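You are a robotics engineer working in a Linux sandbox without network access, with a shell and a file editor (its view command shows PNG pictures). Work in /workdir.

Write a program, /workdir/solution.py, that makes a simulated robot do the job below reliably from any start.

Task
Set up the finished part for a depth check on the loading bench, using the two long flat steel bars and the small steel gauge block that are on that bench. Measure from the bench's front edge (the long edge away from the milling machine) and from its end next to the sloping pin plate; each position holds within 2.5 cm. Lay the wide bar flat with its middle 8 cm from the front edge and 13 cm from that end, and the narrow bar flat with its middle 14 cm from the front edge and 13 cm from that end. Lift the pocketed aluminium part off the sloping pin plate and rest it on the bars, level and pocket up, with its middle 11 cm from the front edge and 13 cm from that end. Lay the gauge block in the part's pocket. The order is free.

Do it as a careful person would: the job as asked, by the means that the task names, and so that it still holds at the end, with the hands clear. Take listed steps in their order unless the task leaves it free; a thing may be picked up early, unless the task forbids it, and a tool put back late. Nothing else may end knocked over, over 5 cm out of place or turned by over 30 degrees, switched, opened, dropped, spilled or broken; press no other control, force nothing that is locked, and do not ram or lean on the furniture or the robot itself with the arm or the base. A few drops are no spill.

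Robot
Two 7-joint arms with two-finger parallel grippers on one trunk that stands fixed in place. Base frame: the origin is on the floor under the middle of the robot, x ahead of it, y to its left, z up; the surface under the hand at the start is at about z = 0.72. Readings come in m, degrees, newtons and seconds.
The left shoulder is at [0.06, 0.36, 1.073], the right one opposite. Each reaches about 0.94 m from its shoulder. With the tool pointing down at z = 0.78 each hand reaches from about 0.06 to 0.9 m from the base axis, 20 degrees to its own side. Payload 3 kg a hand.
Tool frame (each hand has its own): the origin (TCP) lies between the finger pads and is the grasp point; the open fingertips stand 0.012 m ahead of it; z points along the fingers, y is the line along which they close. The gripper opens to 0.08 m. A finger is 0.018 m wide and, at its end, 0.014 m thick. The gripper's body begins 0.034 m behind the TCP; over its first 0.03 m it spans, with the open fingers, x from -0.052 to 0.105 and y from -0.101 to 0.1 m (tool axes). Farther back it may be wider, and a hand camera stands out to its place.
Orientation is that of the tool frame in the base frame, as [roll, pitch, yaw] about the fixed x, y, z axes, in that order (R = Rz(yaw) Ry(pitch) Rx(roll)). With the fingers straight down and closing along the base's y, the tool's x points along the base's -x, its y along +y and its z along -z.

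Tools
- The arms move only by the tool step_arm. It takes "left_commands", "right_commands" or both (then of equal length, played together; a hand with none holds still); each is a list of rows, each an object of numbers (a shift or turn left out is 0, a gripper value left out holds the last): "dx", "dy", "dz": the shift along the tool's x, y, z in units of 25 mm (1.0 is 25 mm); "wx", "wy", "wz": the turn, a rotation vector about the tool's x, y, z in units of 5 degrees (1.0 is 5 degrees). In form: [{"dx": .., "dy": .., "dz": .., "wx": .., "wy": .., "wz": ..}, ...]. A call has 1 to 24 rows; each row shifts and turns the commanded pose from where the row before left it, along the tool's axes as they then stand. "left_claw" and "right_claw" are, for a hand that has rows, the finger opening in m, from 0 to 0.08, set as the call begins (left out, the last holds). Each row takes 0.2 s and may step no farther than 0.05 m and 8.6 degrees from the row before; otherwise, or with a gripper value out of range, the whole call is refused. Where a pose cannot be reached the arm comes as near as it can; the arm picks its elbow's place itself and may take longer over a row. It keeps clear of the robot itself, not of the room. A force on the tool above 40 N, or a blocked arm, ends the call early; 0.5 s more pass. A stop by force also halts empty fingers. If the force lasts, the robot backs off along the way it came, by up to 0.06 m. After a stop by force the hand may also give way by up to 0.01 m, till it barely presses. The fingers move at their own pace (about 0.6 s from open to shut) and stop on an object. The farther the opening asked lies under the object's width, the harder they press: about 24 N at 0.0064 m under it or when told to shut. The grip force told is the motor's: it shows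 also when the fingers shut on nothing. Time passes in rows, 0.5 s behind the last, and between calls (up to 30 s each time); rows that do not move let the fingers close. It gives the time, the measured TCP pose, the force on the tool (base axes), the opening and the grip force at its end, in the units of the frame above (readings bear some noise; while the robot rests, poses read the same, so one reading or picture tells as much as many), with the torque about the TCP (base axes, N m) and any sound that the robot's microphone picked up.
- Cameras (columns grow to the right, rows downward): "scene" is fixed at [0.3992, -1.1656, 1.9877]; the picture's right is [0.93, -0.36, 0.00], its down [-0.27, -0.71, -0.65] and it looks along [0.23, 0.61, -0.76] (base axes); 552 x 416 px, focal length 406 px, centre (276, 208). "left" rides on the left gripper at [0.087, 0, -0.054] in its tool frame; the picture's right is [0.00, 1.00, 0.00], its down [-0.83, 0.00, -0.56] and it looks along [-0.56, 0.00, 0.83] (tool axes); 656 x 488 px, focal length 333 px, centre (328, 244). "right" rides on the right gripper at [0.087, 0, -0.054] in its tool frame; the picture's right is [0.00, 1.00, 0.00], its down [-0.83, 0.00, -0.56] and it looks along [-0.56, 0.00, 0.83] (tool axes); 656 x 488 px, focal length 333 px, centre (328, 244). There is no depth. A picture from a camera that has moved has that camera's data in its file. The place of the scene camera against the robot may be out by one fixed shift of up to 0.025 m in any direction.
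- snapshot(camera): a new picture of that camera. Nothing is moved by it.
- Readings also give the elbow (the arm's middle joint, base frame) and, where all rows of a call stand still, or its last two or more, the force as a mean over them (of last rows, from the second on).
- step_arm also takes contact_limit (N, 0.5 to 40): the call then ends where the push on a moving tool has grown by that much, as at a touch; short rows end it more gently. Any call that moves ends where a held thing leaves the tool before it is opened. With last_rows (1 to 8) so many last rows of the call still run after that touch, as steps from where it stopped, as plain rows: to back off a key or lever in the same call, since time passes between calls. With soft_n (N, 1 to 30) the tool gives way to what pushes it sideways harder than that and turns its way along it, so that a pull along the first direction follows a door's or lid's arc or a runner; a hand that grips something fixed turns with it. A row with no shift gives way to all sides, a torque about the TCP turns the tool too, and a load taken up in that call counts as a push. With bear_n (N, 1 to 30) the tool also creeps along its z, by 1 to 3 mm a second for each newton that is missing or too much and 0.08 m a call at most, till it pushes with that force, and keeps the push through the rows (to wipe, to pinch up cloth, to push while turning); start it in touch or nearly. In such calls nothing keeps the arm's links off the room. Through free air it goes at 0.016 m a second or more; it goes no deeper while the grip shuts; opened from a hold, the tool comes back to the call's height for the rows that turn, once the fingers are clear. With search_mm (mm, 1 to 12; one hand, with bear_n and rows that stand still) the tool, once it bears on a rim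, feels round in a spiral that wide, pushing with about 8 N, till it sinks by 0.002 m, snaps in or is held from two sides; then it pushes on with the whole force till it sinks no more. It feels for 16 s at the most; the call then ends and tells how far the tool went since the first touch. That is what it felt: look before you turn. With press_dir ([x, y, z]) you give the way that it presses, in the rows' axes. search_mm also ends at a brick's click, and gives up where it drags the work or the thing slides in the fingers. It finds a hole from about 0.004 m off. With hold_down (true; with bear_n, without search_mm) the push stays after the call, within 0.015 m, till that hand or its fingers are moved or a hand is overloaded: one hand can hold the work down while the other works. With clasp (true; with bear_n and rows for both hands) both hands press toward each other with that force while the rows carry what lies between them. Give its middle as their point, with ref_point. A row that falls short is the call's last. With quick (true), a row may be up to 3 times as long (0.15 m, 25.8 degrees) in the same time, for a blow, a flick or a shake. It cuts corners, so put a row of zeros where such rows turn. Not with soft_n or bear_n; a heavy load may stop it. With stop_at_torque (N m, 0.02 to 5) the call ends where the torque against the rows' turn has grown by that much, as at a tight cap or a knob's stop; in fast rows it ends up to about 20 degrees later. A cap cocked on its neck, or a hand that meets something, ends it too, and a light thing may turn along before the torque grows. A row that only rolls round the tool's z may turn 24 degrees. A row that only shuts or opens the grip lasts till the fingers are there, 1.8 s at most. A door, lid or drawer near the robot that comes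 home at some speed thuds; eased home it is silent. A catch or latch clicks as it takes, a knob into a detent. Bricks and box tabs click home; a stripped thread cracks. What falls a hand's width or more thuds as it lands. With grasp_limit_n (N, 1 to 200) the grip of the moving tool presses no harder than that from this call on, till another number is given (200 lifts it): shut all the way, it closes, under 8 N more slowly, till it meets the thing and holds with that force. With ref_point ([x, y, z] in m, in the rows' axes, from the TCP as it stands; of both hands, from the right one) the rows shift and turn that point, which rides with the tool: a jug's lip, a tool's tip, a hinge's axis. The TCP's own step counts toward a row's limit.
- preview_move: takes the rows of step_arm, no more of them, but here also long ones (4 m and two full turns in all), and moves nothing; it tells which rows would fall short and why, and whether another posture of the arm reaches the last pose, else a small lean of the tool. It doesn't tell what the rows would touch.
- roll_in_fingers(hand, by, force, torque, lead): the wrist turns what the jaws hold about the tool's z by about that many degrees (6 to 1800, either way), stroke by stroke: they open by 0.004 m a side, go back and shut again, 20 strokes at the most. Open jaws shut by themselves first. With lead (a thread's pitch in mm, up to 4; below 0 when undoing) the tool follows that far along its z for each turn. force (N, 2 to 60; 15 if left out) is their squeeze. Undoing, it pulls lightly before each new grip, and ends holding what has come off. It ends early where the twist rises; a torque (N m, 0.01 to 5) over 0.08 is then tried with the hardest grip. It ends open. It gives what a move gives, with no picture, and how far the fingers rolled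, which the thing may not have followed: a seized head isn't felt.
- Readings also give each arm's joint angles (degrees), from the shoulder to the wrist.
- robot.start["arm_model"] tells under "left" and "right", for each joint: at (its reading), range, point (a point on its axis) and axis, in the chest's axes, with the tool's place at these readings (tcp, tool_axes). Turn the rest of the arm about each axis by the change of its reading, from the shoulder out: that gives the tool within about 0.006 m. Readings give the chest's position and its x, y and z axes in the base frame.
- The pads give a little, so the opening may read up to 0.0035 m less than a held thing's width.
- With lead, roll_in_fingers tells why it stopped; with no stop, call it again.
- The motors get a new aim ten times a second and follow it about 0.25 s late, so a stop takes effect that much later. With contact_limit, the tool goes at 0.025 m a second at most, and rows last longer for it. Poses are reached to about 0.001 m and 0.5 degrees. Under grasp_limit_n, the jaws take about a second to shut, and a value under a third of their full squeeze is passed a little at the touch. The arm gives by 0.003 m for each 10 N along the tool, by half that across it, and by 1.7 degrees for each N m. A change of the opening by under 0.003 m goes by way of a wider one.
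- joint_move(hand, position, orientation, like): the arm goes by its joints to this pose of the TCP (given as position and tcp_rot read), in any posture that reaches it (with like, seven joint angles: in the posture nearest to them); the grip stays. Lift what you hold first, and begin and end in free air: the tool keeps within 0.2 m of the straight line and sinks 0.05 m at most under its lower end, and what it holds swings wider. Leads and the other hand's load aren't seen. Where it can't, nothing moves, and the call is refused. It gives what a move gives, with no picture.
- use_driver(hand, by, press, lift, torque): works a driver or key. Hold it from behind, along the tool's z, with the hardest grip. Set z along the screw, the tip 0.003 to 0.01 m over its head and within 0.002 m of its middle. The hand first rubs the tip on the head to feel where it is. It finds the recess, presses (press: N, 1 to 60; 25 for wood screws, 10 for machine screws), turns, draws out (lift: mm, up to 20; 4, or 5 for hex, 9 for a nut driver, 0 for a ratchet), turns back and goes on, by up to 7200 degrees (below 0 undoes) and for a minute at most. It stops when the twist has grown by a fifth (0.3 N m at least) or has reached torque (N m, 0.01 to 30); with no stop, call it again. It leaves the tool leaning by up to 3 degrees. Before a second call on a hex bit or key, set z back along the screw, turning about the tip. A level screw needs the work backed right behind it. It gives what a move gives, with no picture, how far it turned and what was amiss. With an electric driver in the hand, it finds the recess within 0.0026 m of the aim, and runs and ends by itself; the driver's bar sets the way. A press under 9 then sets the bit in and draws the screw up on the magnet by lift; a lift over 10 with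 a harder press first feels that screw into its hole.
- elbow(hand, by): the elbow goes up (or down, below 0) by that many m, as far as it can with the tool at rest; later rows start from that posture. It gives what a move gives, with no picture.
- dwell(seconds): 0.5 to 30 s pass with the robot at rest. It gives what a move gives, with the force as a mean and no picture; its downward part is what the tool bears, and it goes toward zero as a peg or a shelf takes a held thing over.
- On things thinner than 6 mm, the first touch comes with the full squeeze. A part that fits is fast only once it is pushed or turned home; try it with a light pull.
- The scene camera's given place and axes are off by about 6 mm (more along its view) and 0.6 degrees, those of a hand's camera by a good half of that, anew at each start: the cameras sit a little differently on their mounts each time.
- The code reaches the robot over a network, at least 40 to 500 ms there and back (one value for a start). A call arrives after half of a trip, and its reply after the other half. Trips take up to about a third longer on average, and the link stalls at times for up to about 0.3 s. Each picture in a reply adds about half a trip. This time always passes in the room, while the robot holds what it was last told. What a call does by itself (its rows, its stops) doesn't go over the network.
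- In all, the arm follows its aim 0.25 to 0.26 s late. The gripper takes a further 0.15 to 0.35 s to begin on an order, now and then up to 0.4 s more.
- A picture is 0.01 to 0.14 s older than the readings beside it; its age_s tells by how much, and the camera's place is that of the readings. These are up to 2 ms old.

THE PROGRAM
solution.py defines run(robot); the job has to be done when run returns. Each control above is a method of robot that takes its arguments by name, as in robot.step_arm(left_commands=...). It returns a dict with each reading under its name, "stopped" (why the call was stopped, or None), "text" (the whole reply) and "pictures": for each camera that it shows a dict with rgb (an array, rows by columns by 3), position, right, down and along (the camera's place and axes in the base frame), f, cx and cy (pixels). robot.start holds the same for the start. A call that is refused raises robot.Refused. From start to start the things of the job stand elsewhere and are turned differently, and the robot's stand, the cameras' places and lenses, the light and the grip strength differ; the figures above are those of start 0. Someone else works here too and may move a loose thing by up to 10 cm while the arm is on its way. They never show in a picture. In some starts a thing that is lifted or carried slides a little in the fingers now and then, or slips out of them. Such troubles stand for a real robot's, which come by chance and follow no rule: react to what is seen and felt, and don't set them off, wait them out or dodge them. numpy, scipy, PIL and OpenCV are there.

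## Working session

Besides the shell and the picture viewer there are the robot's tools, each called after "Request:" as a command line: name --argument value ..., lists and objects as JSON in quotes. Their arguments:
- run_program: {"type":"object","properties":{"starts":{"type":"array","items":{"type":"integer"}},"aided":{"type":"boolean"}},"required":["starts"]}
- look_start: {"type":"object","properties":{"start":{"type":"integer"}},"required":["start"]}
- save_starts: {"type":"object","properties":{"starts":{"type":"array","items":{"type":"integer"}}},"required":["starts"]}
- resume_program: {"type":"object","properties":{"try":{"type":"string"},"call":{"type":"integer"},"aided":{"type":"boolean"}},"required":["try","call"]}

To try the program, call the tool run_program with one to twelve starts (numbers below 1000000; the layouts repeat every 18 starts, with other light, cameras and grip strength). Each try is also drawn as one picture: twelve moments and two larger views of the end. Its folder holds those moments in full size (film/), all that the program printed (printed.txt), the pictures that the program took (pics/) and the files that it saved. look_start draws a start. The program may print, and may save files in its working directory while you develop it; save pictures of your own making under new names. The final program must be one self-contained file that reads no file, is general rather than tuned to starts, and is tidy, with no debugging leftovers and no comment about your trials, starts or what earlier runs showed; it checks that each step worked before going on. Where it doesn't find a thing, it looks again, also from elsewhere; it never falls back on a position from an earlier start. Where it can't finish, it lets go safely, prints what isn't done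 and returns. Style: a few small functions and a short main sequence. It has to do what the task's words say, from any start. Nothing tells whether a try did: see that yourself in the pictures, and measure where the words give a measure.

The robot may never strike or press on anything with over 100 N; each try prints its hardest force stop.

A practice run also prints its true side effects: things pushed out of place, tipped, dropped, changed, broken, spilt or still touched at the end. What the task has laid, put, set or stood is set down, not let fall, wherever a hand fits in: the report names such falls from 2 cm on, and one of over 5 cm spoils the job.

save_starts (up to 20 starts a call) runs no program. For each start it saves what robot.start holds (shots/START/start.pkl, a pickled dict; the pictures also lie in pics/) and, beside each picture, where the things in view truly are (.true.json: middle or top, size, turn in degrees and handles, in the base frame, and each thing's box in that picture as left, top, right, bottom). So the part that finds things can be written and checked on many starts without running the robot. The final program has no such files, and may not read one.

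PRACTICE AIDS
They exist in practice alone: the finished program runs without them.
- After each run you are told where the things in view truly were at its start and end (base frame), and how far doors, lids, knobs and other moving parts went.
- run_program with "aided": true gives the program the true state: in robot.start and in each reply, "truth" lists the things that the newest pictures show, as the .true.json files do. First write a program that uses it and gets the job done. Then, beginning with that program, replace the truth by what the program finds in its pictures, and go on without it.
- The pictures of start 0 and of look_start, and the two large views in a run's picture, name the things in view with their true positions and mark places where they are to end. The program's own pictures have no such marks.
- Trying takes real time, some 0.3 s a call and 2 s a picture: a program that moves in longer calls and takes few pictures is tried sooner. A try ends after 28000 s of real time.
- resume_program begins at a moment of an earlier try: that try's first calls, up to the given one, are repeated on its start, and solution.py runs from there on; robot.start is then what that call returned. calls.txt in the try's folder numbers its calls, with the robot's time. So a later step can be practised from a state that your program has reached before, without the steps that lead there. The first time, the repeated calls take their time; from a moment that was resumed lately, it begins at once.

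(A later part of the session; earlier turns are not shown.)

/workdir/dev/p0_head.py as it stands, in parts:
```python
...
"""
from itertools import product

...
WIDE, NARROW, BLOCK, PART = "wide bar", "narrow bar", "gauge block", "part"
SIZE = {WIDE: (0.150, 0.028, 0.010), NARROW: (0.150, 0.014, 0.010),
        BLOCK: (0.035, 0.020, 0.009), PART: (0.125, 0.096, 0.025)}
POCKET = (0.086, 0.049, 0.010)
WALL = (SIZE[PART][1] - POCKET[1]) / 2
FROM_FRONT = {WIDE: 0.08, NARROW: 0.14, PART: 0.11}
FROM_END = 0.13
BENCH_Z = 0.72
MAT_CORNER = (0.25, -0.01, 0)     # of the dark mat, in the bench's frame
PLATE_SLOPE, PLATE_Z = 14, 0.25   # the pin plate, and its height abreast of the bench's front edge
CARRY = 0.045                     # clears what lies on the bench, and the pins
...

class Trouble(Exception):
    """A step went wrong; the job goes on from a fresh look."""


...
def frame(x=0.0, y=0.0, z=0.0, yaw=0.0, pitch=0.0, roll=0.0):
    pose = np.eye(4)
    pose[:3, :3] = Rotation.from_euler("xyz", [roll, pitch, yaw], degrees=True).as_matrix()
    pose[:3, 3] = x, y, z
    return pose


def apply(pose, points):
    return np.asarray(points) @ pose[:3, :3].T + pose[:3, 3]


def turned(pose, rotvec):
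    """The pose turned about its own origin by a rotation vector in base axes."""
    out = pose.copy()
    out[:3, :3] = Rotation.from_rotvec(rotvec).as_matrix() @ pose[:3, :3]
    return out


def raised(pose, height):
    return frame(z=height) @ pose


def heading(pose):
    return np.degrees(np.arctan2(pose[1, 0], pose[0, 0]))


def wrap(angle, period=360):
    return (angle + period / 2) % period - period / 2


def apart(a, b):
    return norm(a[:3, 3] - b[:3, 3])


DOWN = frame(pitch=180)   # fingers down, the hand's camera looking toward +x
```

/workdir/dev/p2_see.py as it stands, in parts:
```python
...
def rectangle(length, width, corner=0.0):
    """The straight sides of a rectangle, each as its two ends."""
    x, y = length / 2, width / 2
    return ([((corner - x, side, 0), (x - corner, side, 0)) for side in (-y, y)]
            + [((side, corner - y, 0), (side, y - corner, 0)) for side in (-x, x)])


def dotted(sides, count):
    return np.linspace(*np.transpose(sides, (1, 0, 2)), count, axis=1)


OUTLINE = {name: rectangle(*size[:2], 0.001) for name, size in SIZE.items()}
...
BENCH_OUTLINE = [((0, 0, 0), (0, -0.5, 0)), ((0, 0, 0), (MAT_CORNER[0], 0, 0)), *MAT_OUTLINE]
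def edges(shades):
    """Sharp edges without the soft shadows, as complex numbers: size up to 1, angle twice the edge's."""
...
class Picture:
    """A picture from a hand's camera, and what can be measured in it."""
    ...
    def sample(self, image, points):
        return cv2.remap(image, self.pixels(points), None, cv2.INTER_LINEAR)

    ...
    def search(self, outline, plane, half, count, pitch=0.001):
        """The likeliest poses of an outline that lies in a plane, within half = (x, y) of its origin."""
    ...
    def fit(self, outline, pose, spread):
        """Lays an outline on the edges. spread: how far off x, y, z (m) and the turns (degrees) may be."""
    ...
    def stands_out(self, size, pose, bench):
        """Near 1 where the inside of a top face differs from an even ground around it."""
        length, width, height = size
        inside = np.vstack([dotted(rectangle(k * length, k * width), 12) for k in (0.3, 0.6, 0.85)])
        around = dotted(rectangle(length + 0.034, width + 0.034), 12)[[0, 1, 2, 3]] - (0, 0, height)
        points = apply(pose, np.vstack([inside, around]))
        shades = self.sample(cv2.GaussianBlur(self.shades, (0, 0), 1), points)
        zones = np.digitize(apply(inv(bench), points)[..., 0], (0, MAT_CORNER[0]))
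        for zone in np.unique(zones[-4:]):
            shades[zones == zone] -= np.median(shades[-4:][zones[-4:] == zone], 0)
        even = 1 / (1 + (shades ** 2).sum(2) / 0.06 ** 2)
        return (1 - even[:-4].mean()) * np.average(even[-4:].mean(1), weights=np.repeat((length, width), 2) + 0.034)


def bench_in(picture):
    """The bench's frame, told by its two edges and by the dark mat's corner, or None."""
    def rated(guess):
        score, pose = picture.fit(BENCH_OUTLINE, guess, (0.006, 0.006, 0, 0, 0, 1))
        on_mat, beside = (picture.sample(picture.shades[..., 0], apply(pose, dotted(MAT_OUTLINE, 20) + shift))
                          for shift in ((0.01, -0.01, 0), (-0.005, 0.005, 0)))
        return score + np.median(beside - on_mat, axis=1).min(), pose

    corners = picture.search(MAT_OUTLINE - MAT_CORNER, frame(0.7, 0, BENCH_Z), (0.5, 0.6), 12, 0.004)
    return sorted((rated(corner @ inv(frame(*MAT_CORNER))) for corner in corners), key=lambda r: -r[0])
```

View /workdir/v/a.png

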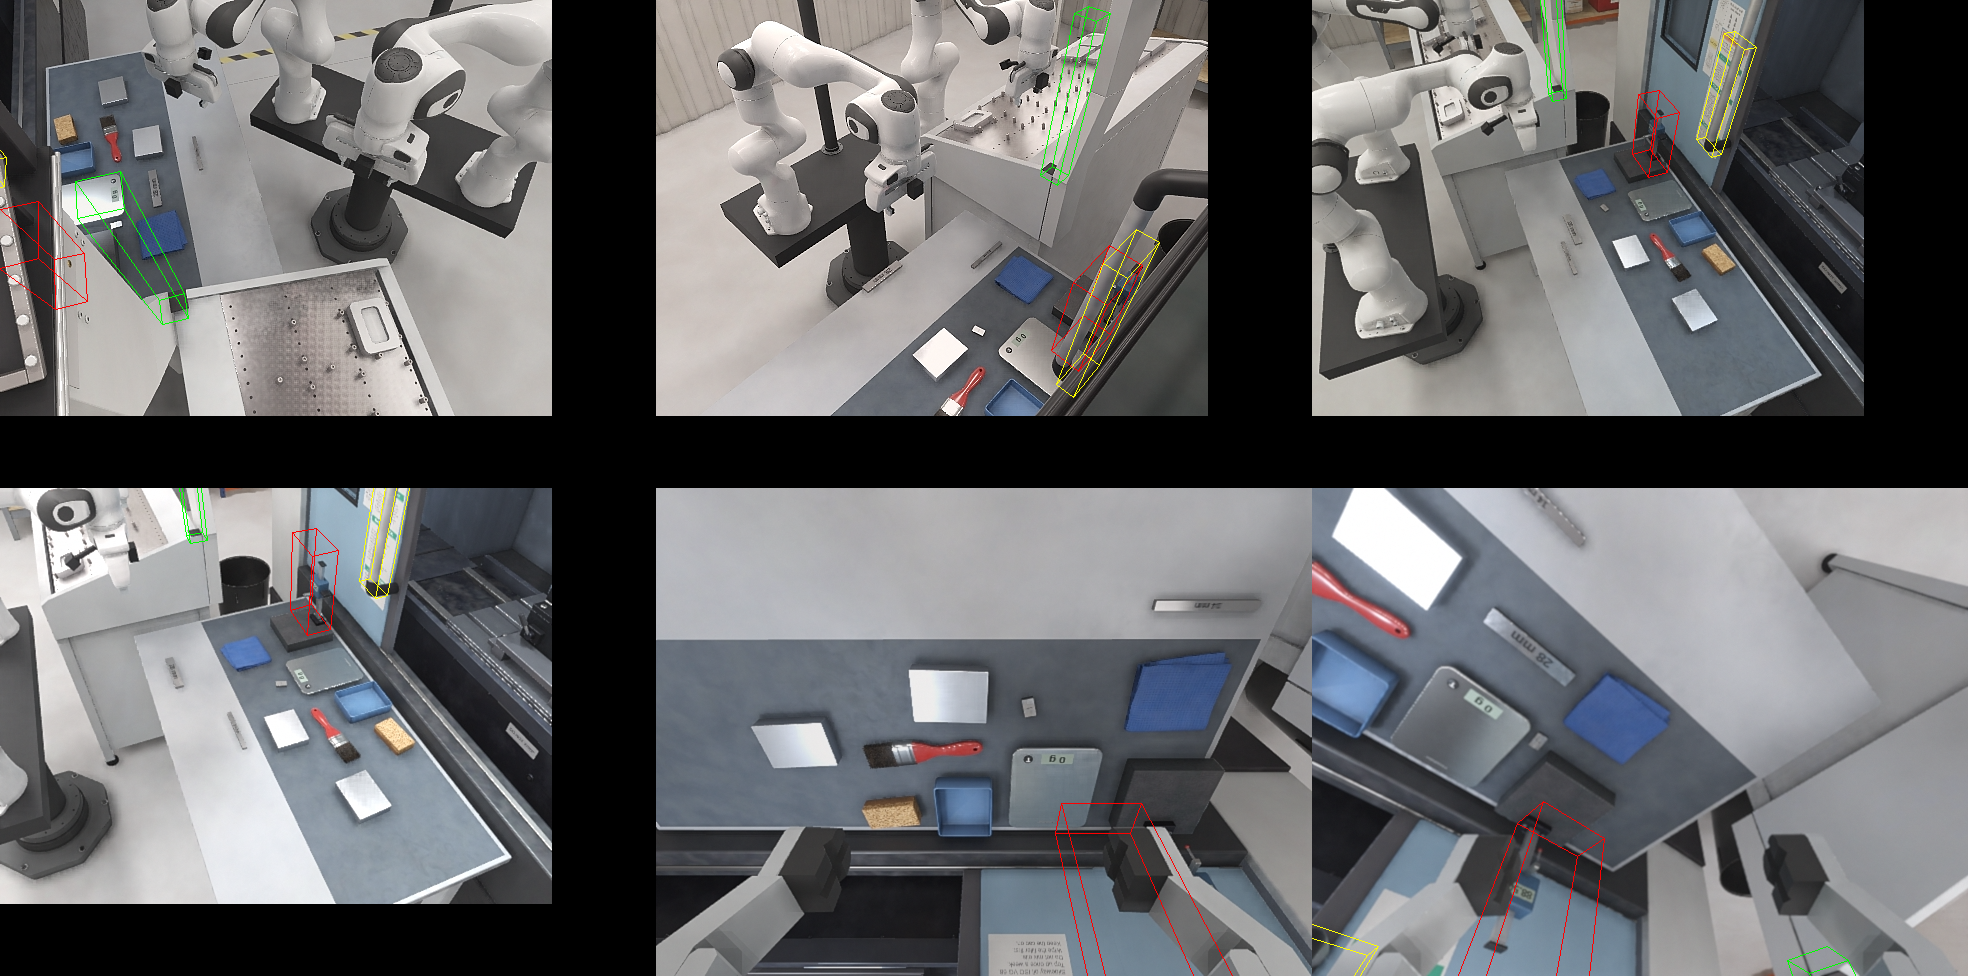

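```bash
cd /workdir && cp dev/p1_arm.py dev/p1_arm_old.py && cp solution.py dev/solution_aided.py && python3 - <<'E'
s=open('dev/p0_head.py').read()
s=s.replace("from itertools import product","from collections import namedtuple\nfrom itertools import product")
a=s.index('GRAIN ='); b=s.index('\n\nclass Trouble')
s=s[:a]+'''PLAY = 0.016                      # how much wider than a thing the fingers open

HAND = [*product((-0.052, 0.105), (-0.101, 0.101), [-0.034]), *product((-0.05, 0.05), (-0.05, 0.05), [-0.21])]
FINGER_PROFILE = ((-0.003, 0.014), (0.017, 0.014), (-0.003, -0.014), (0.005, -0.06), (0.05, -0.06))
GRAIN = 0.007                     # edges fainter than this count little
SPREAD = (0.002, 0.002, 0.003, 0, 0, 1.5)

Grasp = namedtuple("Grasp", "cost arm pick put width")
'''+s[b:]
open('dev/p0_head.py','w').write(s)
s=open('dev/p2_see.py').read()
a=s.index('    return sorted((rated(corner')
s=s[:a]+'''    score, pose = max((rated(corner @ inv(frame(*MAT_CORNER))) for corner in corners), key=lambda r: r[0])
    print('   bench', round(score, 2))  #DEV
    return pose if score > 0.63 else None


'''
s=s.replace("dotted(rectangle(length + 0.034, width + 0.034), 12)[[0, 1, 2, 3]]","dotted(rectangle(length + 0.034, width + 0.034), 12)")
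open('dev/p2_see.py','w').write(s)
E
cat > dev/p1_arm.py <<'E'
# ---------------------------------------------------------------- arms

class Arm:
    """One arm: its reach, its straight moves, its gripper and its camera."""

    def __init__(self, robot, side):
        self.robot, self.side, self.reply, self.holding = robot, side, robot.start, False
        outward = 1 if side == "left" else -1
        self.rest, self.mid_twist = frame(0.34, 0.66 * outward, 1.28, 30 * outward) @ DOWN, -45 * outward
        self.shoulder = np.add(robot.start["chest position"], robot.start["arm_model"][side]["point"][0])
        camera = np.eye(4)
        camera[:3] = np.transpose([robot.start["pictures"][side][k] for k in ("right", "down", "along", "position")])
        self.mount = inv(self.pose) @ camera

    def read(self, name):
        return self.reply[f"{self.side}_{name}"]

    @property
    def pose(self):
        return frame(*self.read("position"), *self.read("tcp_rot")[::-1])

    def posture(self, pose):
        """The stretch from shoulder to wrist, the arm's bearing, and the hand's twist and lean."""
        axis = pose[:3, 2]
        span = pose[:3, 3] - 0.207 * axis - self.shoulder
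        stretch = np.hypot(span @ axis, norm(span - (span @ axis) * axis) - 0.088)
        bearing = np.degrees(np.arctan2(span[1], span[0]))
        lean = np.array([axis[1], -axis[0], 0]) / np.sinc(np.arccos(min(1, -axis[2])) / np.pi)
        twist = wrap(heading(turned(pose, -lean) @ DOWN) - bearing - self.mid_twist)
        return stretch, bearing, twist, lean

    def reaches(self, pose):
        stretch, _, twist, _ = self.posture(pose)
        return 0.222 < stretch < 0.712 and abs(twist) < 165

    def leaned_into_reach(self, pose):
        bearing = np.radians(self.posture(pose)[1])
        outward = np.array([np.sin(bearing), -np.cos(bearing), 0])
        poses = (turned(pose, np.radians(angle) * outward) for angle in range(0, 24, 2))
        return next(filter(self.reaches, poses), pose)

    def rows(self, start, goal, step, turn):
        """Rows along the straight line, eased at both ends, turning the way that the wrist allows."""
        (_, bearing0, twist0, lean0), (_, bearing1, twist1, lean1) = self.posture(start), self.posture(goal)
        yaw = bearing1 + twist1 - bearing0 - twist0
        angle = abs(yaw) + np.degrees(norm(lean1 - lean0))
        count = int(1.5 * max(apart(start, goal) / step, angle / turn)) + 1
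        rows, last = [], start
        for t in np.linspace(0, 1, count + 1)[1:]:
            t = t * t * (3 - 2 * t)
            place = start[:3, 3] + t * (goal - start)[:3, 3]
            pose = frame(*place, self.mid_twist + bearing0 + twist0 + t * yaw) @ DOWN
            pose = turned(pose, lean0 + t * (lean1 - lean0))
            change, last = inv(last) @ pose, pose
            rows.append(row(change[:3, 3], Rotation.from_matrix(change[:3, :3]).as_rotvec(degrees=True)))
        return rows

    def can_follow(self, poses):
        rows = [r for a, b in zip([self.pose] + poses, poses) for r in self.rows(a, b, 0.4, 70)]
        reply = self.robot.preview_move(**{f"{self.side}_commands": rows[:24]})
        if "fall short" in reply["text"]: print('   preview', self.side, len(rows), reply['text'][:170])  #DEV
        return "fall short" not in reply["text"]

    def play(self, rows, opening=None, **limits):
        """Runs the rows, and tells what stopped them, if anything."""
        if opening is not None:
            limits[f"{self.side}_claw"] = float(opening)
        for first in range(0, len(rows), 24):
            self.reply = self.robot.step_arm(**{f"{self.side}_commands": rows[first:first + 24]}, **limits)
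            log(self)  #DEV
            if self.reply["stopped"]:
                return self.reply["stopped"]
        return None

    def move(self, goal, opening=None, step=0.045):
        """Goes through free air, and makes sure that it has arrived, with its load if it has one."""
        for _ in range(3):
            stop = self.play(self.rows(self.pose, goal, step, 8), opening)
            if stop:
                raise Trouble(f"the {self.side} arm stopped: {stop}")
            if self.holding and self.read("opening") < 0.006:
                raise Trouble(f"the {self.side} hand lost its load")
            if apart(self.pose, goal) < 0.004:
                return
        raise Trouble(f"the {self.side} arm fell short")

    def feel(self, goal, beyond):
        """Goes straight toward the goal, and slowly a little past it, till it touches; tells how far it stayed short."""
        distance, way = apart(self.pose, goal), (inv(self.pose) @ goal)[:3, 3]
        marks = [*np.arange(0, distance - 0.006, 0.004), *np.arange(distance - 0.006, distance + beyond, 0.0012)]
        self.play([row(way / distance * step) for step in np.diff(marks)], contact_limit=3)
        return (inv(self.pose) @ goal)[:3, 3] @ way / distance

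    def grip(self, opening):
        self.play([{}] * 6, opening)
        return self.read("opening")

    def look(self):
        shot = self.robot.snapshot(camera=self.side)
        keep(self, shot)  #DEV
        return Picture(shot["pictures"][self.side], self.pose, self.read("opening"))


def row(shift, turn=(0, 0, 0)):
    return dict(zip(("dx", "dy", "dz", "wx", "wy", "wz"), map(float, [*np.divide(shift, 0.025), *np.divide(turn, 5)])))


class Cell:
    """The two arms, the room that they move in, and what is known of the things."""

    def __init__(self, robot):
        self.arms, self.bench = [Arm(robot, "right"), Arm(robot, "left")], None
        self.last = {}            # where each thing was last seen or let go
        self.sure = set()         # things that nothing has disturbed since they were seen
        self.unsettled = set()    # things that fell, or were not felt to rest, and must be set down anew
        self.failures = []        # grasps that failed

    @property
    def plate(self):
        return self.bench @ frame(z=PLATE_Z, pitch=-PLATE_SLOPE)

    def over_plate(self, pose):
        return self.bench is None or (inv(self.bench) @ pose)[1, 3] > 0.02

    def ground(self, pose):
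        return self.plate if self.over_plate(pose) else self.bench

    def admits(self, pose):
        """Whether the hand stays off the bench, the pin table, and the tall things at the back of each."""
        x, y, z = apply(inv(self.bench) @ pose, HAND).T
        over_pins = (z > PLATE_Z + 0.03 + x * np.tan(np.radians(PLATE_SLOPE))) & (x < 0.24)
        return np.where(y < 0.012, (z > 0.008) & (x < 0.59), over_pins).all()

    def route(self, arm, goal):
        """Waypoints to the goal, high enough for what lies between."""
        height = BENCH_Z + (0.41 if self.over_plate(arm.pose) or self.over_plate(goal) else 0.13)
        low_ends = (pose for pose in (arm.pose, goal) if pose[2, 3] < height)
        return [arm.leaned_into_reach(raised(pose, height - pose[2, 3])) for pose in low_ends] + [goal]

    def travel(self, arm, goal, opening=0.08):
        for pose in self.route(arm, goal):
            arm.move(pose, opening)

    def make_room(self, arm=None):
        for other in self.arms:
            if other is not arm and apart(other.pose, other.rest) > 0.01:
                self.travel(other, other.rest)

    def view(self, target, distance, turn=0):
        """A picture of the target frame's origin, from as nearly above it as a hand can get."""
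        options = product(self.arms, range(15, 60, 8), (0, -30, 30, -60, 60))
        for arm, slant, facing in sorted(options, key=lambda o: 30 * (o[0].side == "left") + o[1] + abs(o[2]) / 3):
            sight = frame(*target[:3, 3], heading(self.bench) + turn + facing, -slant)
            pose = sight @ frame(z=distance, pitch=-8) @ frame(yaw=90, roll=180) @ inv(arm.mount)
            if arm.reaches(pose) and self.admits(pose):
                self.make_room(arm)
                if arm.can_follow(self.route(arm, pose)):
                    print('  view', arm.side, slant, facing, np.round((inv(self.bench) @ target)[:3, 3], 3))  #DEV
                    self.travel(arm, pose)
                    return arm.look()
        return None


E
cat > dev/p3_job.py <<'E'
# ---------------------------------------------------------------- finding

def find_bench(cell):
    """Finds the bench from afar, then measures its front edge and its end from close by."""
    arm = cell.arms[0]
    cell.make_room(arm)
    for pose in [arm.pose] + [frame(0.5, y, 1.25, yaw) @ DOWN for y, yaw in ((-0.1, 0), (-0.3, -30), (0.05, 30))]:
        arm.move(pose)
        cell.bench = bench_in(arm.look())
        if cell.bench is not None:
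            picture = cell.view(cell.bench @ frame(0.18, -0.2), 0.42)
            score, bench = picture.fit(BENCH_OUTLINE, cell.bench, (0.006, 0.006, 0, 0, 0, 0.7)) if picture else (0, None)
            print('  bench', round(score, 2), miss('bench', bench))  #DEV
            if score > 0.25:
                cell.bench = bench
                return
    cell.bench = None
    raise Trouble("the bench was not found")


def gap(name, pose, other, other_pose):
    """The distance, seen from above, from one thing to the outline of another."""
    points = apply(inv(pose) @ other_pose, dotted(OUTLINE[other], 12))
    return (abs(points[..., :2]) - np.divide(SIZE[name][:2], 2)).max(2).min()


def failures_near(cell, pose, radius):
    return [failure for failure in cell.failures if apart(failure, pose) < radius]


def sightings(cell, picture, name, plane, half, count):
    """Rating, outline score and pose of what looks like the thing, near a plane in the picture."""
    for guess in picture.search(OUTLINE[name], plane, half, count):
        score, pose = picture.fit(OUTLINE[name], guess, SPREAD)
        if name == PART:
            tilted_score, tilted = picture.fit(OUTLINE[name], guess, (0.003, 0.003, 0.004, 5, 5, 2))
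            score, pose = (tilted_score, tilted) if tilted_score > score + 0.04 else (score, pose)
        on_a_bar = any((abs((inv(cell.last[bar]) @ pose)[:2, 3]) < np.divide(SIZE[bar][:2], 2)).all()
                       for bar in cell.sure & {WIDE, NARROW} - {name})
        if (score > 0.46 or not on_a_bar) and len(failures_near(cell, pose, 0.05)) < 6:
            yield score * (1 if name == PART else 0.2 + picture.stands_out(SIZE[name], pose, cell.bench)), score, pose


def guesses(cell, name):
    """Where to look closely: where the thing was last, then wherever wider views show its like."""
    if name in cell.last:
        yield cell.last[name], 0
    lookouts = [(cell.bench @ frame(x, y), distance) for x, y, distance in
                ((0.22, -0.38, 0.55), (0.35, -0.3, 0.4), (0.3, -0.65, 0.42), (0.1, -0.25, 0.42))]
    if name == PART:
        lookouts = [(cell.plate @ frame(-0.1, 0.2), 0.4), lookouts[0], (cell.plate @ frame(0.05, 0.2), 0.35), lookouts[3]]
    for (target, distance), turn in zip(lookouts, (0, 0, -30, 30)):
        TAG[0] = 'survey ' + name  #DEV
        picture = cell.view(target, distance)
        if picture:
            plane = target @ frame(z=SIZE[name][2])
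            found = sorted(sightings(cell, picture, name, plane, (0.55 * distance, 0.75 * distance), 20), key=lambda s: -s[0])
            print('  survey', name, [(round(r, 2), round(s, 2), miss(name, p)) for r, s, p in found[:3]])  #DEV
            yield from ((pose, turn) for rating, _, pose in found[:2] if rating > 0.6 * found[0][0])
    if name in cell.last:
        yield from ((cell.last[name], turn) for turn in (-50, 50))


def find(cell, name):
    """Fixes a thing's pose from close by, on the ground or on something else; gives that picture, or None."""
    for guess, turn in guesses(cell, name):
        ground, expected = cell.ground(guess), guess is cell.last.get(name)
        x, y, _ = (inv(ground) @ guess)[:3, 3]
        TAG[0] = 'inspect ' + name  #DEV
        picture = cell.view(ground @ frame(x, y if cell.over_plate(guess) else min(y, -0.13), 0.01), 0.25, turn)
        found = [(rating * (1 - 3 * level), score, pose) for level in (0, 0.011, 0.024, 0.035) if picture
                 for rating, score, pose in
                 sightings(cell, picture, name, ground @ frame(x, y, level + SIZE[name][2]), (0.12, 0.12), 3)
                 if score > (0.28 if expected and apart(pose, guess) < 0.015 else 0.36)]
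        print('  inspect', name, [(round(r, 2), round(s, 2), miss(name, p)) for r, s, p in sorted(found, key=lambda s: -s[0])[:3]])  #DEV
        if found:
            pose = max(found, key=lambda s: s[0])[2]
            cell.last[name] = raised(pose, max(0, SIZE[name][2] - (inv(ground) @ pose)[2, 3]))
            cell.sure.add(name)
            return picture
    return None


def where(cell, name):
    return cell.last[name] if name in cell.sure or find(cell, name) else None


# ---------------------------------------------------------------- grasping

def footings(name):
    """Cost, place of the fingertips in the thing's frame, and width, for each way to hold it."""
    length, width, height = SIZE[name]
    if name == BLOCK:
        return [(0, frame(z=-height, yaw=yaw), length) for yaw in (90, 270)] + [
            (3, frame(z=-height, yaw=yaw), width) for yaw in (0, 180)]
    if name == PART:
        return [(600 * abs(x), frame(x, side * (width - WALL) / 2, -POCKET[2], yaw), WALL)
                for x, side, yaw in product((0, -0.015, 0.015), (-1, 1), (0, 180))]
    return [(300 * abs(x), frame(x, 0, -height, yaw), width) for x, yaw in product((0, -0.02, 0.02, -0.04, 0.04), (0, 180))]


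def tool_at(foot, lean, roll, opening):
    """The tool's pose with its lowest fingertip corner on the foot's level."""
    lean_rad, roll_rad = np.radians([lean, roll])
    rise = 0.012 * np.cos(lean_rad) + 0.009 * abs(np.sin(lean_rad)) + (opening / 2 + 0.014) * abs(np.sin(roll_rad))
    return foot @ frame(z=rise) @ DOWN @ frame(pitch=lean, roll=roll)


def crowding(cell, picture, foot, width):
    """How much edge the picture shows under the more crowded of the two fingers."""
    offsets = np.arange(0.006, PLAY / 2 + 0.017, 0.002) + width / 2
    points = apply(foot, [list(product(np.linspace(-0.012, 0.012, 7), side * offsets, [0.004])) for side in (-1, 1)])
    off_mat_edge = abs(apply(inv(cell.bench), points)[..., 0] - MAT_CORNER[0]) > 0.005
    return (norm(picture.sample(picture.edges[1.5], points), axis=2) * off_mat_edge).mean(1).max()


def best_tool(cell, arm, feet, lean, opening):
    """Cost and pose of the best hand position that the arm reaches over any of the (cost, foot) pairs."""
    options = [(cost + 2.5 * abs(roll), tool_at(foot, lean, roll, opening))
               for cost, foot in feet for roll in (0, -4, 4, -7, 7)]
    options = [(cost + abs(arm.posture(pose)[2]) / 40 + sum(8 + 8 * (failure[:3, 0] @ pose[:3, 0] > 0.9)
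                                                            for failure in failures_near(cell, pose, 0.012)), pose)
               for cost, pose in options if arm.reaches(pose) and cell.admits(pose)]
    return min(options, key=lambda option: option[0], default=(np.inf, None))


def grasps(cell, picture, name, goal):
    """The ways to take the thing and to put it at the goal, the most upright and least crowded first."""
    found = []
    for cost, foot, width in footings(name):
        nudges = [(0, 0)] + {PART: [], BLOCK: [(0, -15), (0, 15)]}.get(name, [(-0.004, 0), (0.004, 0)])
        picks = [(1000 * abs(y) + abs(yaw), cell.last[name] @ foot @ frame(y=y, yaw=yaw)) for y, yaw in nudges]
        picks = [(extra + 300 * crowding(cell, picture, place, width), place) for extra, place in picks]
        along_pocket = 90 - heading(foot) if name == BLOCK else 0
        puts = [(0, goal @ frame(yaw=along_pocket + yaw) @ foot) for yaw in (0, 180)]
        for arm, lean in product(cell.arms, (0, -8, 8) if name == PART else (0, -8, 8, 16, 24, 30, 36)):
            pick_cost, pick = best_tool(cell, arm, picks, lean, width + PLAY)
            for put_cost, put in (best_tool(cell, arm, [place], lean, width) for place in puts if pick is not None):
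                if put is not None:
                    turn = abs(arm.posture(pick)[2] - arm.posture(put)[2])
                    total = cost + pick_cost + put_cost + abs(lean) + turn / 20 + 8 * (arm.side == "left")
                    found.append(Grasp(total, arm, pick, put, width))
    return sorted(found, key=lambda grasp: grasp.cost)


def carrying_way(cell, name, grasp, goal):
    """Waypoints from just over the thing to just over its goal, low, and over the bench's free front strip."""
    start, arm = cell.last[name], grasp.arm
    lifted = frame(*CARRY * cell.ground(start)[:3, 2]) @ grasp.pick
    arrival = raised(grasp.put, BENCH_Z + CARRY + SIZE[name][2] - goal[2, 3])
    if cell.over_plate(start):
        hold = inv(start) @ grasp.pick
        yaws = heading(inv(cell.plate) @ start), heading(inv(cell.bench) @ grasp.put @ inv(hold))
        between = [cell.plate @ frame(x, y, CARRY + SIZE[name][2], yaw) @ hold
                   for (x, y), yaw in zip(((0.07, 0.12), (0.11, -0.13)), yaws)]
    else:
        x, y, z = (inv(cell.bench) @ lifted)[:3, 3]
        between = [arrival.copy()]
        between[0][:3, 3] = apply(cell.bench, (np.clip(x, 0.12, 0.19), min(y, -0.13), z))
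    return [lifted, *map(arm.leaned_into_reach, between), arrival]


def choose_grasp(cell, picture, name, goal):
    for grasp in grasps(cell, picture, name, goal)[:30]:
        cell.make_room(grasp.arm)
        way = carrying_way(cell, name, grasp, goal)
        print('  grasp', round(grasp.cost, 1), grasp.arm.side, grasp.width, np.round((inv(cell.last[name]) @ grasp.pick)[:3, 3], 3), np.round(np.degrees(grasp.arm.posture(grasp.pick)[3])), [round(float(grasp.arm.posture(p)[k]), 3) for p in (grasp.pick, grasp.put) for k in (0, 2)])  #DEV
        if grasp.arm.can_follow(cell.route(grasp.arm, way[0]) + [grasp.pick] + way + [grasp.put]):
            return grasp, way
    raise Trouble(f"no hand reaches the {name} and its goal")


def topple(arm, height):
    """Tips over, with one finger, what stands on its edge between the fingers."""
    start = arm.pose
    arm.grip(arm.read("opening") + PLAY)
    for ahead, up in ((-0.006, -0.004), (0, -0.004), (0.005, -0.0005), (height, 0.0005)):
        arm.move(raised(start, height + up) @ frame(y=PLAY / 2 + ahead), step=0.002)


def take(cell, name, grasp, above):
    """Looks once more, feels its way down beside the thing, and makes sure of the width that it holds."""
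    arm, pose = grasp.arm, cell.last[name]
    allowance = 0.004 + 0.002 * len(failures_near(cell, pose, 0.06))
    cell.failures.append(grasp.pick)
    cell.travel(arm, above, grasp.width + PLAY)
    TAG[0] = 'near ' + name  #DEV
    score = arm.look().fit(OUTLINE[name], pose, SPREAD)[0]
    print('  near', round(score, 2), miss(name, pose))  #DEV
    if score < 0.27:
        raise Trouble(f"the {name} has moved")
    underside = (inv(cell.ground(pose)) @ pose)[2, 3] - SIZE[name][2]
    short = arm.feel(grasp.pick, min(0.004 + underside, 0.012))
    print('  short', round(short, 4))  #DEV
    if short > allowance:
        raise Trouble(f"something is in the fingers' way at the {name}")
    arm.move(raised(arm.pose, 0.001))
    opening = arm.grip(0)
    if name != PART and abs(opening - SIZE[name][2]) < 0.002:
        topple(arm, SIZE[name][1])
        raise Trouble(f"the {name} stood on its edge")
    if abs(opening - grasp.width) > 0.0025:
        raise Trouble(f"the fingers missed the {name}")
    arm.holding = True


def lay(cell, name, grasp, above):
    """Sets the load down by touch; the block is tried a little aside if it meets the pocket's rim."""
    arm = grasp.arm
    for aside in (0, 0.006, -0.006, 0) if name == BLOCK else (0,):
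        shift = frame(*aside * cell.bench[:3, 0])
        arm.move(shift @ above)
        short = arm.feel(shift @ grasp.put, 0.012)
        print('  short', round(short, 4))  #DEV
        if arm.grip(0) < 0.006:
            raise Trouble(f"the {name} slipped out")
        if short < 0.007:
            break
    arm.holding = False
    arm.grip(grasp.width + 0.008)
    arm.move(raised(arm.pose, CARRY))
    if short < -0.007:
        raise Trouble(f"the {name} found no support")


def transfer(cell, name, goal):
    print('TRANSFER', name, np.round((inv(cell.bench) @ goal)[:3, 3], 3))  #DEV
    picture = find(cell, name)
    if not picture:
        raise Trouble(f"the {name} was not found")
    grasp, way = choose_grasp(cell, picture, name, goal)
    cell.sure.discard(name)
    take(cell, name, grasp, way[0])
    cell.unsettled.add(name)
    try:
        for pose in way:
            grasp.arm.move(pose, step=0.025)
        lay(cell, name, grasp, way[-1])
    except Trouble:
        cell.last[name] = grasp.arm.pose @ inv(grasp.pick) @ cell.last[name]
        cell.sure.clear()
        raise
    cell.last[name] = goal
    cell.sure.discard(PART if name == BLOCK else name)
    cell.unsettled.discard(name)
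    cell.failures.clear()


def let_go(cell):
    """Sets down whatever a hand still holds, and lifts the hand clear."""
    for arm in cell.arms:
        if arm.holding and arm.grip(0) > 0.006:
            arm.feel(raised(arm.pose, 0.012 - (inv(cell.ground(arm.pose)) @ arm.pose)[2, 3]), 0)
        arm.holding = False
        if cell.bench is not None and (inv(cell.ground(arm.pose)) @ arm.pose)[2, 3] < 0.1:
            arm.grip(min(arm.read("opening") + 0.008, 0.08))
            arm.play(arm.rows(arm.pose, raised(arm.pose, 0.06), 0.02, 8))


# ---------------------------------------------------------------- the job

def goal_of(cell, name):
    height = SIZE[WIDE][2] + (SIZE[PART][2] if name in (PART, BLOCK) else 0)
    if name == BLOCK:
        x, y, _ = cell.last[PART][:3, 3]
        return frame(x, y, BENCH_Z + height - POCKET[2] + SIZE[BLOCK][2], heading(cell.last[PART]))
    return cell.bench @ frame(FROM_FRONT[name], -FROM_END, height, 90)


def in_place(cell, name):
    if where(cell, name) is None:
        return False
    error = inv(goal_of(cell, name)) @ cell.last[name]
    if name == BLOCK:
        return (abs(apply(error, OUTLINE[BLOCK])[..., :2]) < np.divide(POCKET[:2], 2) + 0.004).all()
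    return (name not in cell.unsettled and abs(error[:3, 3]).max() < 0.011
            and abs(wrap(heading(error), 180)) < 8 and error[2, 2] > np.cos(np.radians(4)))


def in_the_way(cell, other, name):
    """Whether another thing lies where this one, or the fingers beside it, have to go."""
    return (where(cell, other) is not None and not in_place(cell, other)
            and gap(name, goal_of(cell, name), other, cell.last[other]) < 0.028)


def free_spot(cell, name):
    """The nearest roomy place on the front strip, off the set-up's place."""
    spots = [cell.bench @ frame(x, -y, SIZE[name][2], 90) for y in np.arange(0.36, 0.75, 0.04) for x in (0.125, 0.08, 0.17)]
    others = [(other, pose) for other, pose in cell.last.items() if other != name]
    return max(spots, key=lambda spot: min([0.05] + [gap(name, spot, *other) for other in others]))


def next_move(cell):
    """The thing to move next and its goal, or None when all is in place."""
    if in_place(cell, PART):
        return None if in_place(cell, BLOCK) else (BLOCK, goal_of(cell, BLOCK))
    if in_the_way(cell, PART, WIDE) or in_the_way(cell, PART, NARROW):
        return PART, free_spot(cell, PART)
    name = next(name for name in (WIDE, NARROW, PART) if name == PART or not in_place(cell, name))
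    for other in (NARROW, BLOCK):
        if other != name and in_the_way(cell, other, name):
            return other, free_spot(cell, other)
    return name, goal_of(cell, name)


def run(robot):
    cell, left_undone = Cell(robot), "the bench was not found"
    for _ in range(24):
        try:
            if cell.bench is None:
                find_bench(cell)
            move = next_move(cell)
            if move is None:
                left_undone = None
                break
            left_undone = f"the {move[0]} is not in its place"
            transfer(cell, *move)
        except (Trouble, robot.Refused) as trouble:
            print(f"Trouble: {trouble}")
            let_go(cell)
    try:
        cell.make_room()
    except (Trouble, robot.Refused) as trouble:
        print(f"Trouble: {trouble}")
    print(f"Not done: {left_undone}." if left_undone else "Done: the part rests on both bars, with the block in its pocket.")
E
cat > dev/devlog.py <<'E'
import pickle
import builtins
import time
def print(*a):
    with open('log.txt', 'a') as f: builtins.print(*[str(x).replace('np.float64', '').replace('np.float32', '') for x in a], file=f)
    if str(a[0]).startswith(('Trouble', 'Not done')): builtins.print(str(a[0]).replace('Trouble: ', '')[:70], '...', str(a[0])[-22:] if len(str(a[0])) > 80 else '')
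TAG = ['']
COUNT = [0]
TRUTH = {}
def tt(things):
    T = {}
    for t in things or []:
        n = t['name']
        if n == 'steel parallel': n = 'wide bar' if t['size'][1] > 0.02 else 'narrow bar'
        T[{'loading bench top': 'bench', 'milled part': 'part'}.get(n, n)] = t
    return T
def miss(name, pose):
    if pose is None: return None
    if name not in TRUTH: return '@%.3f %.3f %.3f y%.0f t%.0f' % (*pose[:3, 3], heading(pose), np.degrees(np.arccos(min(1, pose[2, 2]))))
    t = TRUTH[name]
    if name == 'bench':
        b = frame(*t['top'], t['yaw'] + 90) @ frame(-0.35, 0.6); e = inv(b @ frame(0.11, -0.13)) @ pose @ frame(0.11, -0.13)
        return 'e%.0f %.0f y%.1f' % (*e[:2, 3] * 1000, heading(e))
    e = (pose @ frame(z=-SIZE[name][2] / 2))[:3, 3] - t['centre']
    return 'e%.0f %.0f %.0f y%.0f t%.0f/%.0f' % (*e * 1000, wrap(heading(pose) - t['yaw'] - (90 if name == BLOCK else 0), 180), np.degrees(np.arccos(min(1, pose[2, 2]))), t['tilt'])
def log(arm):
    r = arm.reply
    extra = [l for l in r['text'].split('\n') if not l.startswith(('left', 'right', 'chest', 'time_s', 'stopped'))]
    print('     ', r['time_s'], arm.side[0], arm.read('position'), 'F', arm.read('contact_force'), 'o', arm.read('opening'), arm.read('grasp_force'),
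          [round(j) for j in arm.read('joint angles')], (r['stopped'] or '')[-60:], extra or '')
def keep(arm, shot):
    COUNT[0] += 1
    picture = dict(shot['pictures'][arm.side], tool=arm.pose, opening=arm.read('opening'))
    TRUTH.update(tt(shot.get('truth')))
    d = {k: v for k, v in picture.items() if k != 'rgb'}
    d['png'] = cv2.imencode('.png', picture['rgb'])[1]
    pickle.dump({'pic': d, 'truth': shot.get('truth'), 'tag': TAG[0], 'side': arm.side}, open('k%03d.pkl' % COUNT[0], 'wb'))
    print('    picture', COUNT[0], TAG[0], 'cpu', round(time.process_time()))


E
cat > dev/build.sh <<'E'
#!/bin/bash
cd /workdir/dev
if [ "$1" = final ]; then cat p0_head.py p2_see.py p1_arm.py p3_job.py | grep -v '#DEV' > ../solution.py
else cat p0_head.py devlog.py p2_see.py p1_arm.py p3_job.py > ../solution.py; fi
python3 -c "import ast;ast.parse(open('../solution.py').read())" && wc -l ../solution.py
E
chmod +x dev/build.sh; dev/build.sh
```

```text
749 ../solution.py
```

Request:
run_program --starts '[0,3]' --aided true

```text
start 0: the program ran to its end; ended at 432 s after 230 calls; force stops 0; side effects: none; picture: runs/008_start0/film.png
truly, at the start (base frame, m): steel parallel middle [0.687, -0.234, 0.725], turned -90.0 degrees; loading bench top top [0.86, -0.42, 0.72], turned -90.0 degrees; steel parallel middle [0.632, -0.355, 0.725], turned -90.0 degrees; milled part middle [0.366, 0.373, 0.946], turned -90.0 degrees; gauge block middle [0.845, -0.178, 0.724], turned -164.0 degrees
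truly, at the end (base frame, m): steel parallel middle [0.591, 0.048, 0.725], turned -90.0 degrees; loading bench top top [0.86, -0.42, 0.72], turned -90.0 degrees; milled part middle [0.622, 0.045, 0.742], turned -90.0 degrees; gauge block middle [0.624, 0.045, 0.749], turned -180.0 degrees
truly, parts that move: digital scale tare button slides from 0 (shut) to 2 (open) mm: -0 at the start, -0 to -0 on the way, -0 at the end; gauge slider slides from 0 (shut) to 90 (open) mm: 1.5 at the start, 1.5 to 1.5 on the way, 1.5 at the end; first stand drawer slides from 0 (shut) to 340 (open) mm: 0 at the start, 0 to 0 on the way, 0 at the end
the right hand lost its load ... 
the right hand lost its load ... 
the narrow bar slipped out ... 
the right arm stopped: stopped in row 1 (right hand): the held thing l ... s now the measured one

start 3: the program ran to its end; ended at 281 s after 139 calls; force stops 0; side effects: none; picture: runs/008_start3/film.png
truly, at the start (base frame, m): steel parallel middle [0.595, -0.61, 0.725], turned -135.0 degrees; loading bench top top [0.523, -0.693, 0.72], turned -135.0 degrees; steel parallel middle [0.4, -0.569, 0.725], turned -135.0 degrees; milled part middle [0.735, 0.218, 0.946], turned -135.0 degrees; gauge block middle [0.771, -0.631, 0.724], turned 48.0 degrees
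truly, at the end (base frame, m): steel parallel middle [0.667, -0.171, 0.725], turned -135.0 degrees; loading bench top top [0.523, -0.693, 0.72], turned -135.0 degrees; steel parallel middle [0.706, -0.216, 0.725], turned -135.0 degrees; milled part middle [0.686, -0.194, 0.742], turned 45.0 degrees; gauge block middle [0.691, -0.195, 0.749], turned 135.0 degrees
truly, parts that move: digital scale tare button slides from 0 (shut) to 2 (open) mm: -0 at the start, -0 to -0 on the way, -0 at the end; gauge slider slides from 0 (shut) to 90 (open) mm: 1.5 at the start, 1.5 to 1.5 on the way, 1.5 at the end
```

```bash
cd /workdir && cat > dev/lg.sh <<'E'
#!/bin/bash
# lg.sh run : summary log ; A=1 all lines
if [ -n "$A" ]; then grep -v picture runs/$1/log.txt; else grep -v '^     \|picture\|  view' runs/$1/log.txt; fi | sed "s/[']//g" | cut -c1-${W:-150}
E
dev/lg.sh 008_start0; grep picture runs/008_start0/log.txt | tail -1
```

```text
   bench 0.87
  bench 0.3 e2 -1 y-0.0
  survey part [((0.46), (0.46), e-8 -0 6 y0 t9/14), ((0.45), (0.45), e-7 -0 6 y-0 t14/14), ((0.3), (0.3), e-30 -0 3 y1 t14/14)]
  inspect part [((0.52), (0.52), e5 3 -4 y0 t14/14), ((0.48), (0.5), e4 3 -3 y1 t14/14)]
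  survey wide bar [((0.39), (0.4), e2 4 -7 y1 t0/0), ((0.39), (0.4), e2 4 -7 y1 t0/0), ((0.38), (0.4), e1 4 -7 y0 t0/0)]
  inspect wide bar [((0.43), (0.5), e3 2 -6 y-0 t0/0), ((0.43), (0.5), e3 2 -7 y-0 t0/0), ((0.43), (0.5), e3 2 -7 y-0 t0/0)]
  survey narrow bar [((0.32), (0.4), e1 3 -6 y1 t0/0), ((0.32), (0.38), e1 8 4 y0 t0/0), ((0.32), (0.39), e2 2 -13 y-0 t0/0)]
  inspect narrow bar [((0.41), (0.49), e3 2 -7 y0 t0/0), ((0.41), (0.49), e3 2 -7 y0 t0/0), ((0.41), (0.49), e3 2 -7 y0 t0/0)]
  survey gauge block [((0.42), (0.46), e-4 3 4 y2 t0/0), ((0.2), (0.25), e-89 158 37 y-12 t0/0), ((0.19), (0.24), e132 -240 -11 y-10 t0/0)]
  inspect gauge block [((0.38), (0.53), e1 2 1 y0 t0/0), ((0.37), (0.53), e1 2 0 y0 t0/0), ((0.31), (0.47), e-5 1 12 y-0 t0/0)]
TRANSFER wide bar [ 0.08 -0.13  0.01]
  inspect wide bar [((0.46), (0.52), e3 2 -7 y0 t0/0), ((0.44), (0.52), e3 2 -7 y0 t0/0), ((0.44), (0.52), e2 2 -7 y0 t0/0)]
  grasp 18.2 right 0.028 [0.    0.    0.002] [0. 0. 0.] [0.571, 33.506, 0.598, 7.378]
  near 0.47 e3 2 0 y0 t0/0
  short 0.0005
Trouble: the right hand lost its load
  inspect part [((0.48), (0.48), e3 4 -5 y0 t14/14), ((0.46), (0.48), e3 4 -5 y0 t14/14)]
  inspect wide bar [((0.44), (0.51), e2 3 -7 y-0 t0/0), ((0.44), (0.51), e2 3 -7 y-0 t0/0), ((0.44), (0.51), e2 3 -7 y-0 t0/0)]
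  inspect narrow bar [((0.38), (0.46), e3 3 -7 y-0 t0/0), ((0.38), (0.45), e3 2 -7 y-0 t0/0), ((0.34), (0.41), e1 4 -1 y0 t0/0)]
  inspect gauge block [((0.4), (0.54), e2 2 -1 y-0 t0/0), ((0.39), (0.54), e2 2 -1 y-0 t0/0), ((0.37), (0.53), e2 2 -1 y-0 t0/0)]
TRANSFER wide bar [ 0.08 -0.13  0.01]
  inspect wide bar [((0.45), (0.53), e2 3 -7 y-0 t0/0), ((0.45), (0.52), e2 3 -7 y-0 t0/0), ((0.45), (0.52), e2 3 -7 y-0 t0/0)]
  grasp 27.1 right 0.028 [-0.02   0.     0.002] [ 0. -0.  0.] [0.57, 35.107, 0.587, 8.756]
  near 0.52 e2 3 0 y-0 t0/0
  short 0.0003
  short 0.0017
  inspect wide bar [((0.34), (0.42), e1 4 -1 y1 t0/0), ((0.33), (0.42), e1 4 -0 y1 t0/0), ((0.33), (0.44), e3 2 -5 y0 t0/0)]
TRANSFER narrow bar [ 0.14 -0.13  0.01]
  inspect narrow bar [((0.4), (0.47), e3 2 -7 y-0 t0/0), ((0.4), (0.47), e3 2 -6 y0 t0/0), ((0.39), (0.47), e3 2 -7 y0 t0/0)]
  grasp 27.3 right 0.014 [0.    0.    0.002] [ 0. -0.  0.] [0.505, 44.257, 0.646, 10.296]
  near 0.46 e3 2 0 y-0 t0/0
  short 0.0003
Trouble: the right hand lost its load
  inspect part [((0.48), (0.48), e2 5 -5 y-0 t14/14), ((0.47), (0.48), e2 5 -5 y-0 t14/14), ((0.43), (0.45), e3 5 -7 y0 t15/14)]
  inspect wide bar [((0.39), (0.48), e3 2 -5 y0 t0/0), ((0.39), (0.48), e3 2 -5 y0 t0/0), ((0.35), (0.46), e2 2 -6 y-0 t0/0)]
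  inspect narrow bar [((0.32), (0.4), e3 3 -7 y-0 t0/0), ((0.32), (0.41), e3 3 -7 y-0 t0/0), ((0.31), (0.38), e2 4 -1 y0 t0/0)]
  inspect gauge block [((0.38), (0.51), e2 2 -1 y-0 t0/0), ((0.37), (0.51), e2 2 -1 y-0 t0/0), ((0.29), (0.43), e-5 4 11 y-1 t0/0)]
TRANSFER narrow bar [ 0.14 -0.13  0.01]
  inspect narrow bar [((0.37), (0.45), e3 3 -8 y-0 t0/0), ((0.34), (0.43), e3 3 -8 y-0 t0/0), ((0.33), (0.42), e2 0 -1 y-0 t0/0)]
  grasp 29.4 right 0.014 [0.02  0.    0.002] [0. 0. 0.] [0.498, 48.02, 0.635, 11.627]
  near 0.48 e3 3 0 y-0 t0/0
  short 0.0005
  short 0.0101
Trouble: the narrow bar slipped out
  inspect part [((0.47), (0.47), e2 4 -5 y-0 t14/14), ((0.46), (0.47), e2 4 -5 y-0 t14/14)]
  inspect wide bar [((0.34), (0.43), e3 2 -6 y0 t0/0), ((0.34), (0.43), e3 2 -6 y0 t0/0), ((0.3), (0.38), e1 -0 1 y1 t0/0)]
  inspect narrow bar [((0.4), (0.48), e3 2 -5 y0 t0/0), ((0.4), (0.48), e3 2 -5 y0 t0/0), ((0.4), (0.48), e3 2 -5 y0 t0/0)]
  inspect gauge block [((0.38), (0.51), e2 2 -1 y1 t0/0), ((0.37), (0.51), e2 2 -1 y1 t0/0), ((0.31), (0.46), e-5 1 11 y0 t0/0)]
TRANSFER narrow bar [ 0.14 -0.13  0.01]
  inspect narrow bar [((0.37), (0.45), e3 2 -6 y0 t0/0), ((0.37), (0.45), e3 2 -6 y0 t0/0), ((0.36), (0.45), e3 2 -6 y0 t0/0)]
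  grasp 21.1 right 0.014 [ 0.    -0.     0.002] [0. 0. 0.] [0.648, 10.692, 0.646, 10.296]
  near 0.47 e3 2 0 y0 t0/0
  short 0.0004
  short 0.0018
  inspect narrow bar [((0.38), (0.47), e2 2 -5 y-0 t0/0), ((0.38), (0.47), e2 2 -5 y-0 t0/0), ((0.37), (0.47), e2 2 -5 y-0 t0/0)]
TRANSFER part [ 0.11  -0.13   0.035]
  inspect part [((0.47), (0.47), e2 4 -4 y-0 t14/14), ((0.46), (0.47), e2 4 -4 y-0 t14/14)]
  grasp 34.1 right 0.0235 [0.    0.036 0.002] [ -0. -14.   0.] [0.71, -23.728, 0.646, 10.578]
  near 0.42 e2 4 1 y-0 t14/14
  short -0.0001
  short 0.0011
  inspect part [((0.54), (0.54), e3 2 -6 y0 t0/0), ((0.52), (0.54), e3 2 -6 y0 t0/0), ((0.43), (0.46), e2 2 -4 y0 t3/0)]
TRANSFER gauge block [ 0.113 -0.132  0.034]
  inspect gauge block [((0.37), (0.51), e1 2 1 y-0 t0/0), ((0.37), (0.52), e2 2 -0 y-0 t0/0), ((0.3), (0.45), e-6 3 12 y0 t0/0)]
  grasp 37.8 right 0.035 [0.    0.    0.004] [ 2. -8.  0.] [0.707, -42.385, 0.598, -81.993]
  near 0.58 e1 2 1 y-0 t0/0
  short -0.0005
Trouble: the right arm stopped: stopped in row 1 (right hand): the held thing left the tool; the commanded pose is now the measured one
  inspect part [((0.54), (0.54), e3 2 -6 y0 t0/0), ((0.52), (0.54), e3 2 -6 y0 t0/0), ((0.5), (0.54), e3 2 -6 y0 t0/0)]
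  inspect gauge block [((0.43), (0.5), e3 2 -5 y-0 t0/0), ((0.41), (0.5), e3 2 -5 y-0 t0/0), ((0.4), (0.5), e3 2 -5 y-0 t0/0)]
Done: the part rests on both bars, with the block in its pocket.
    picture 41 inspect gauge block cpu 53
```

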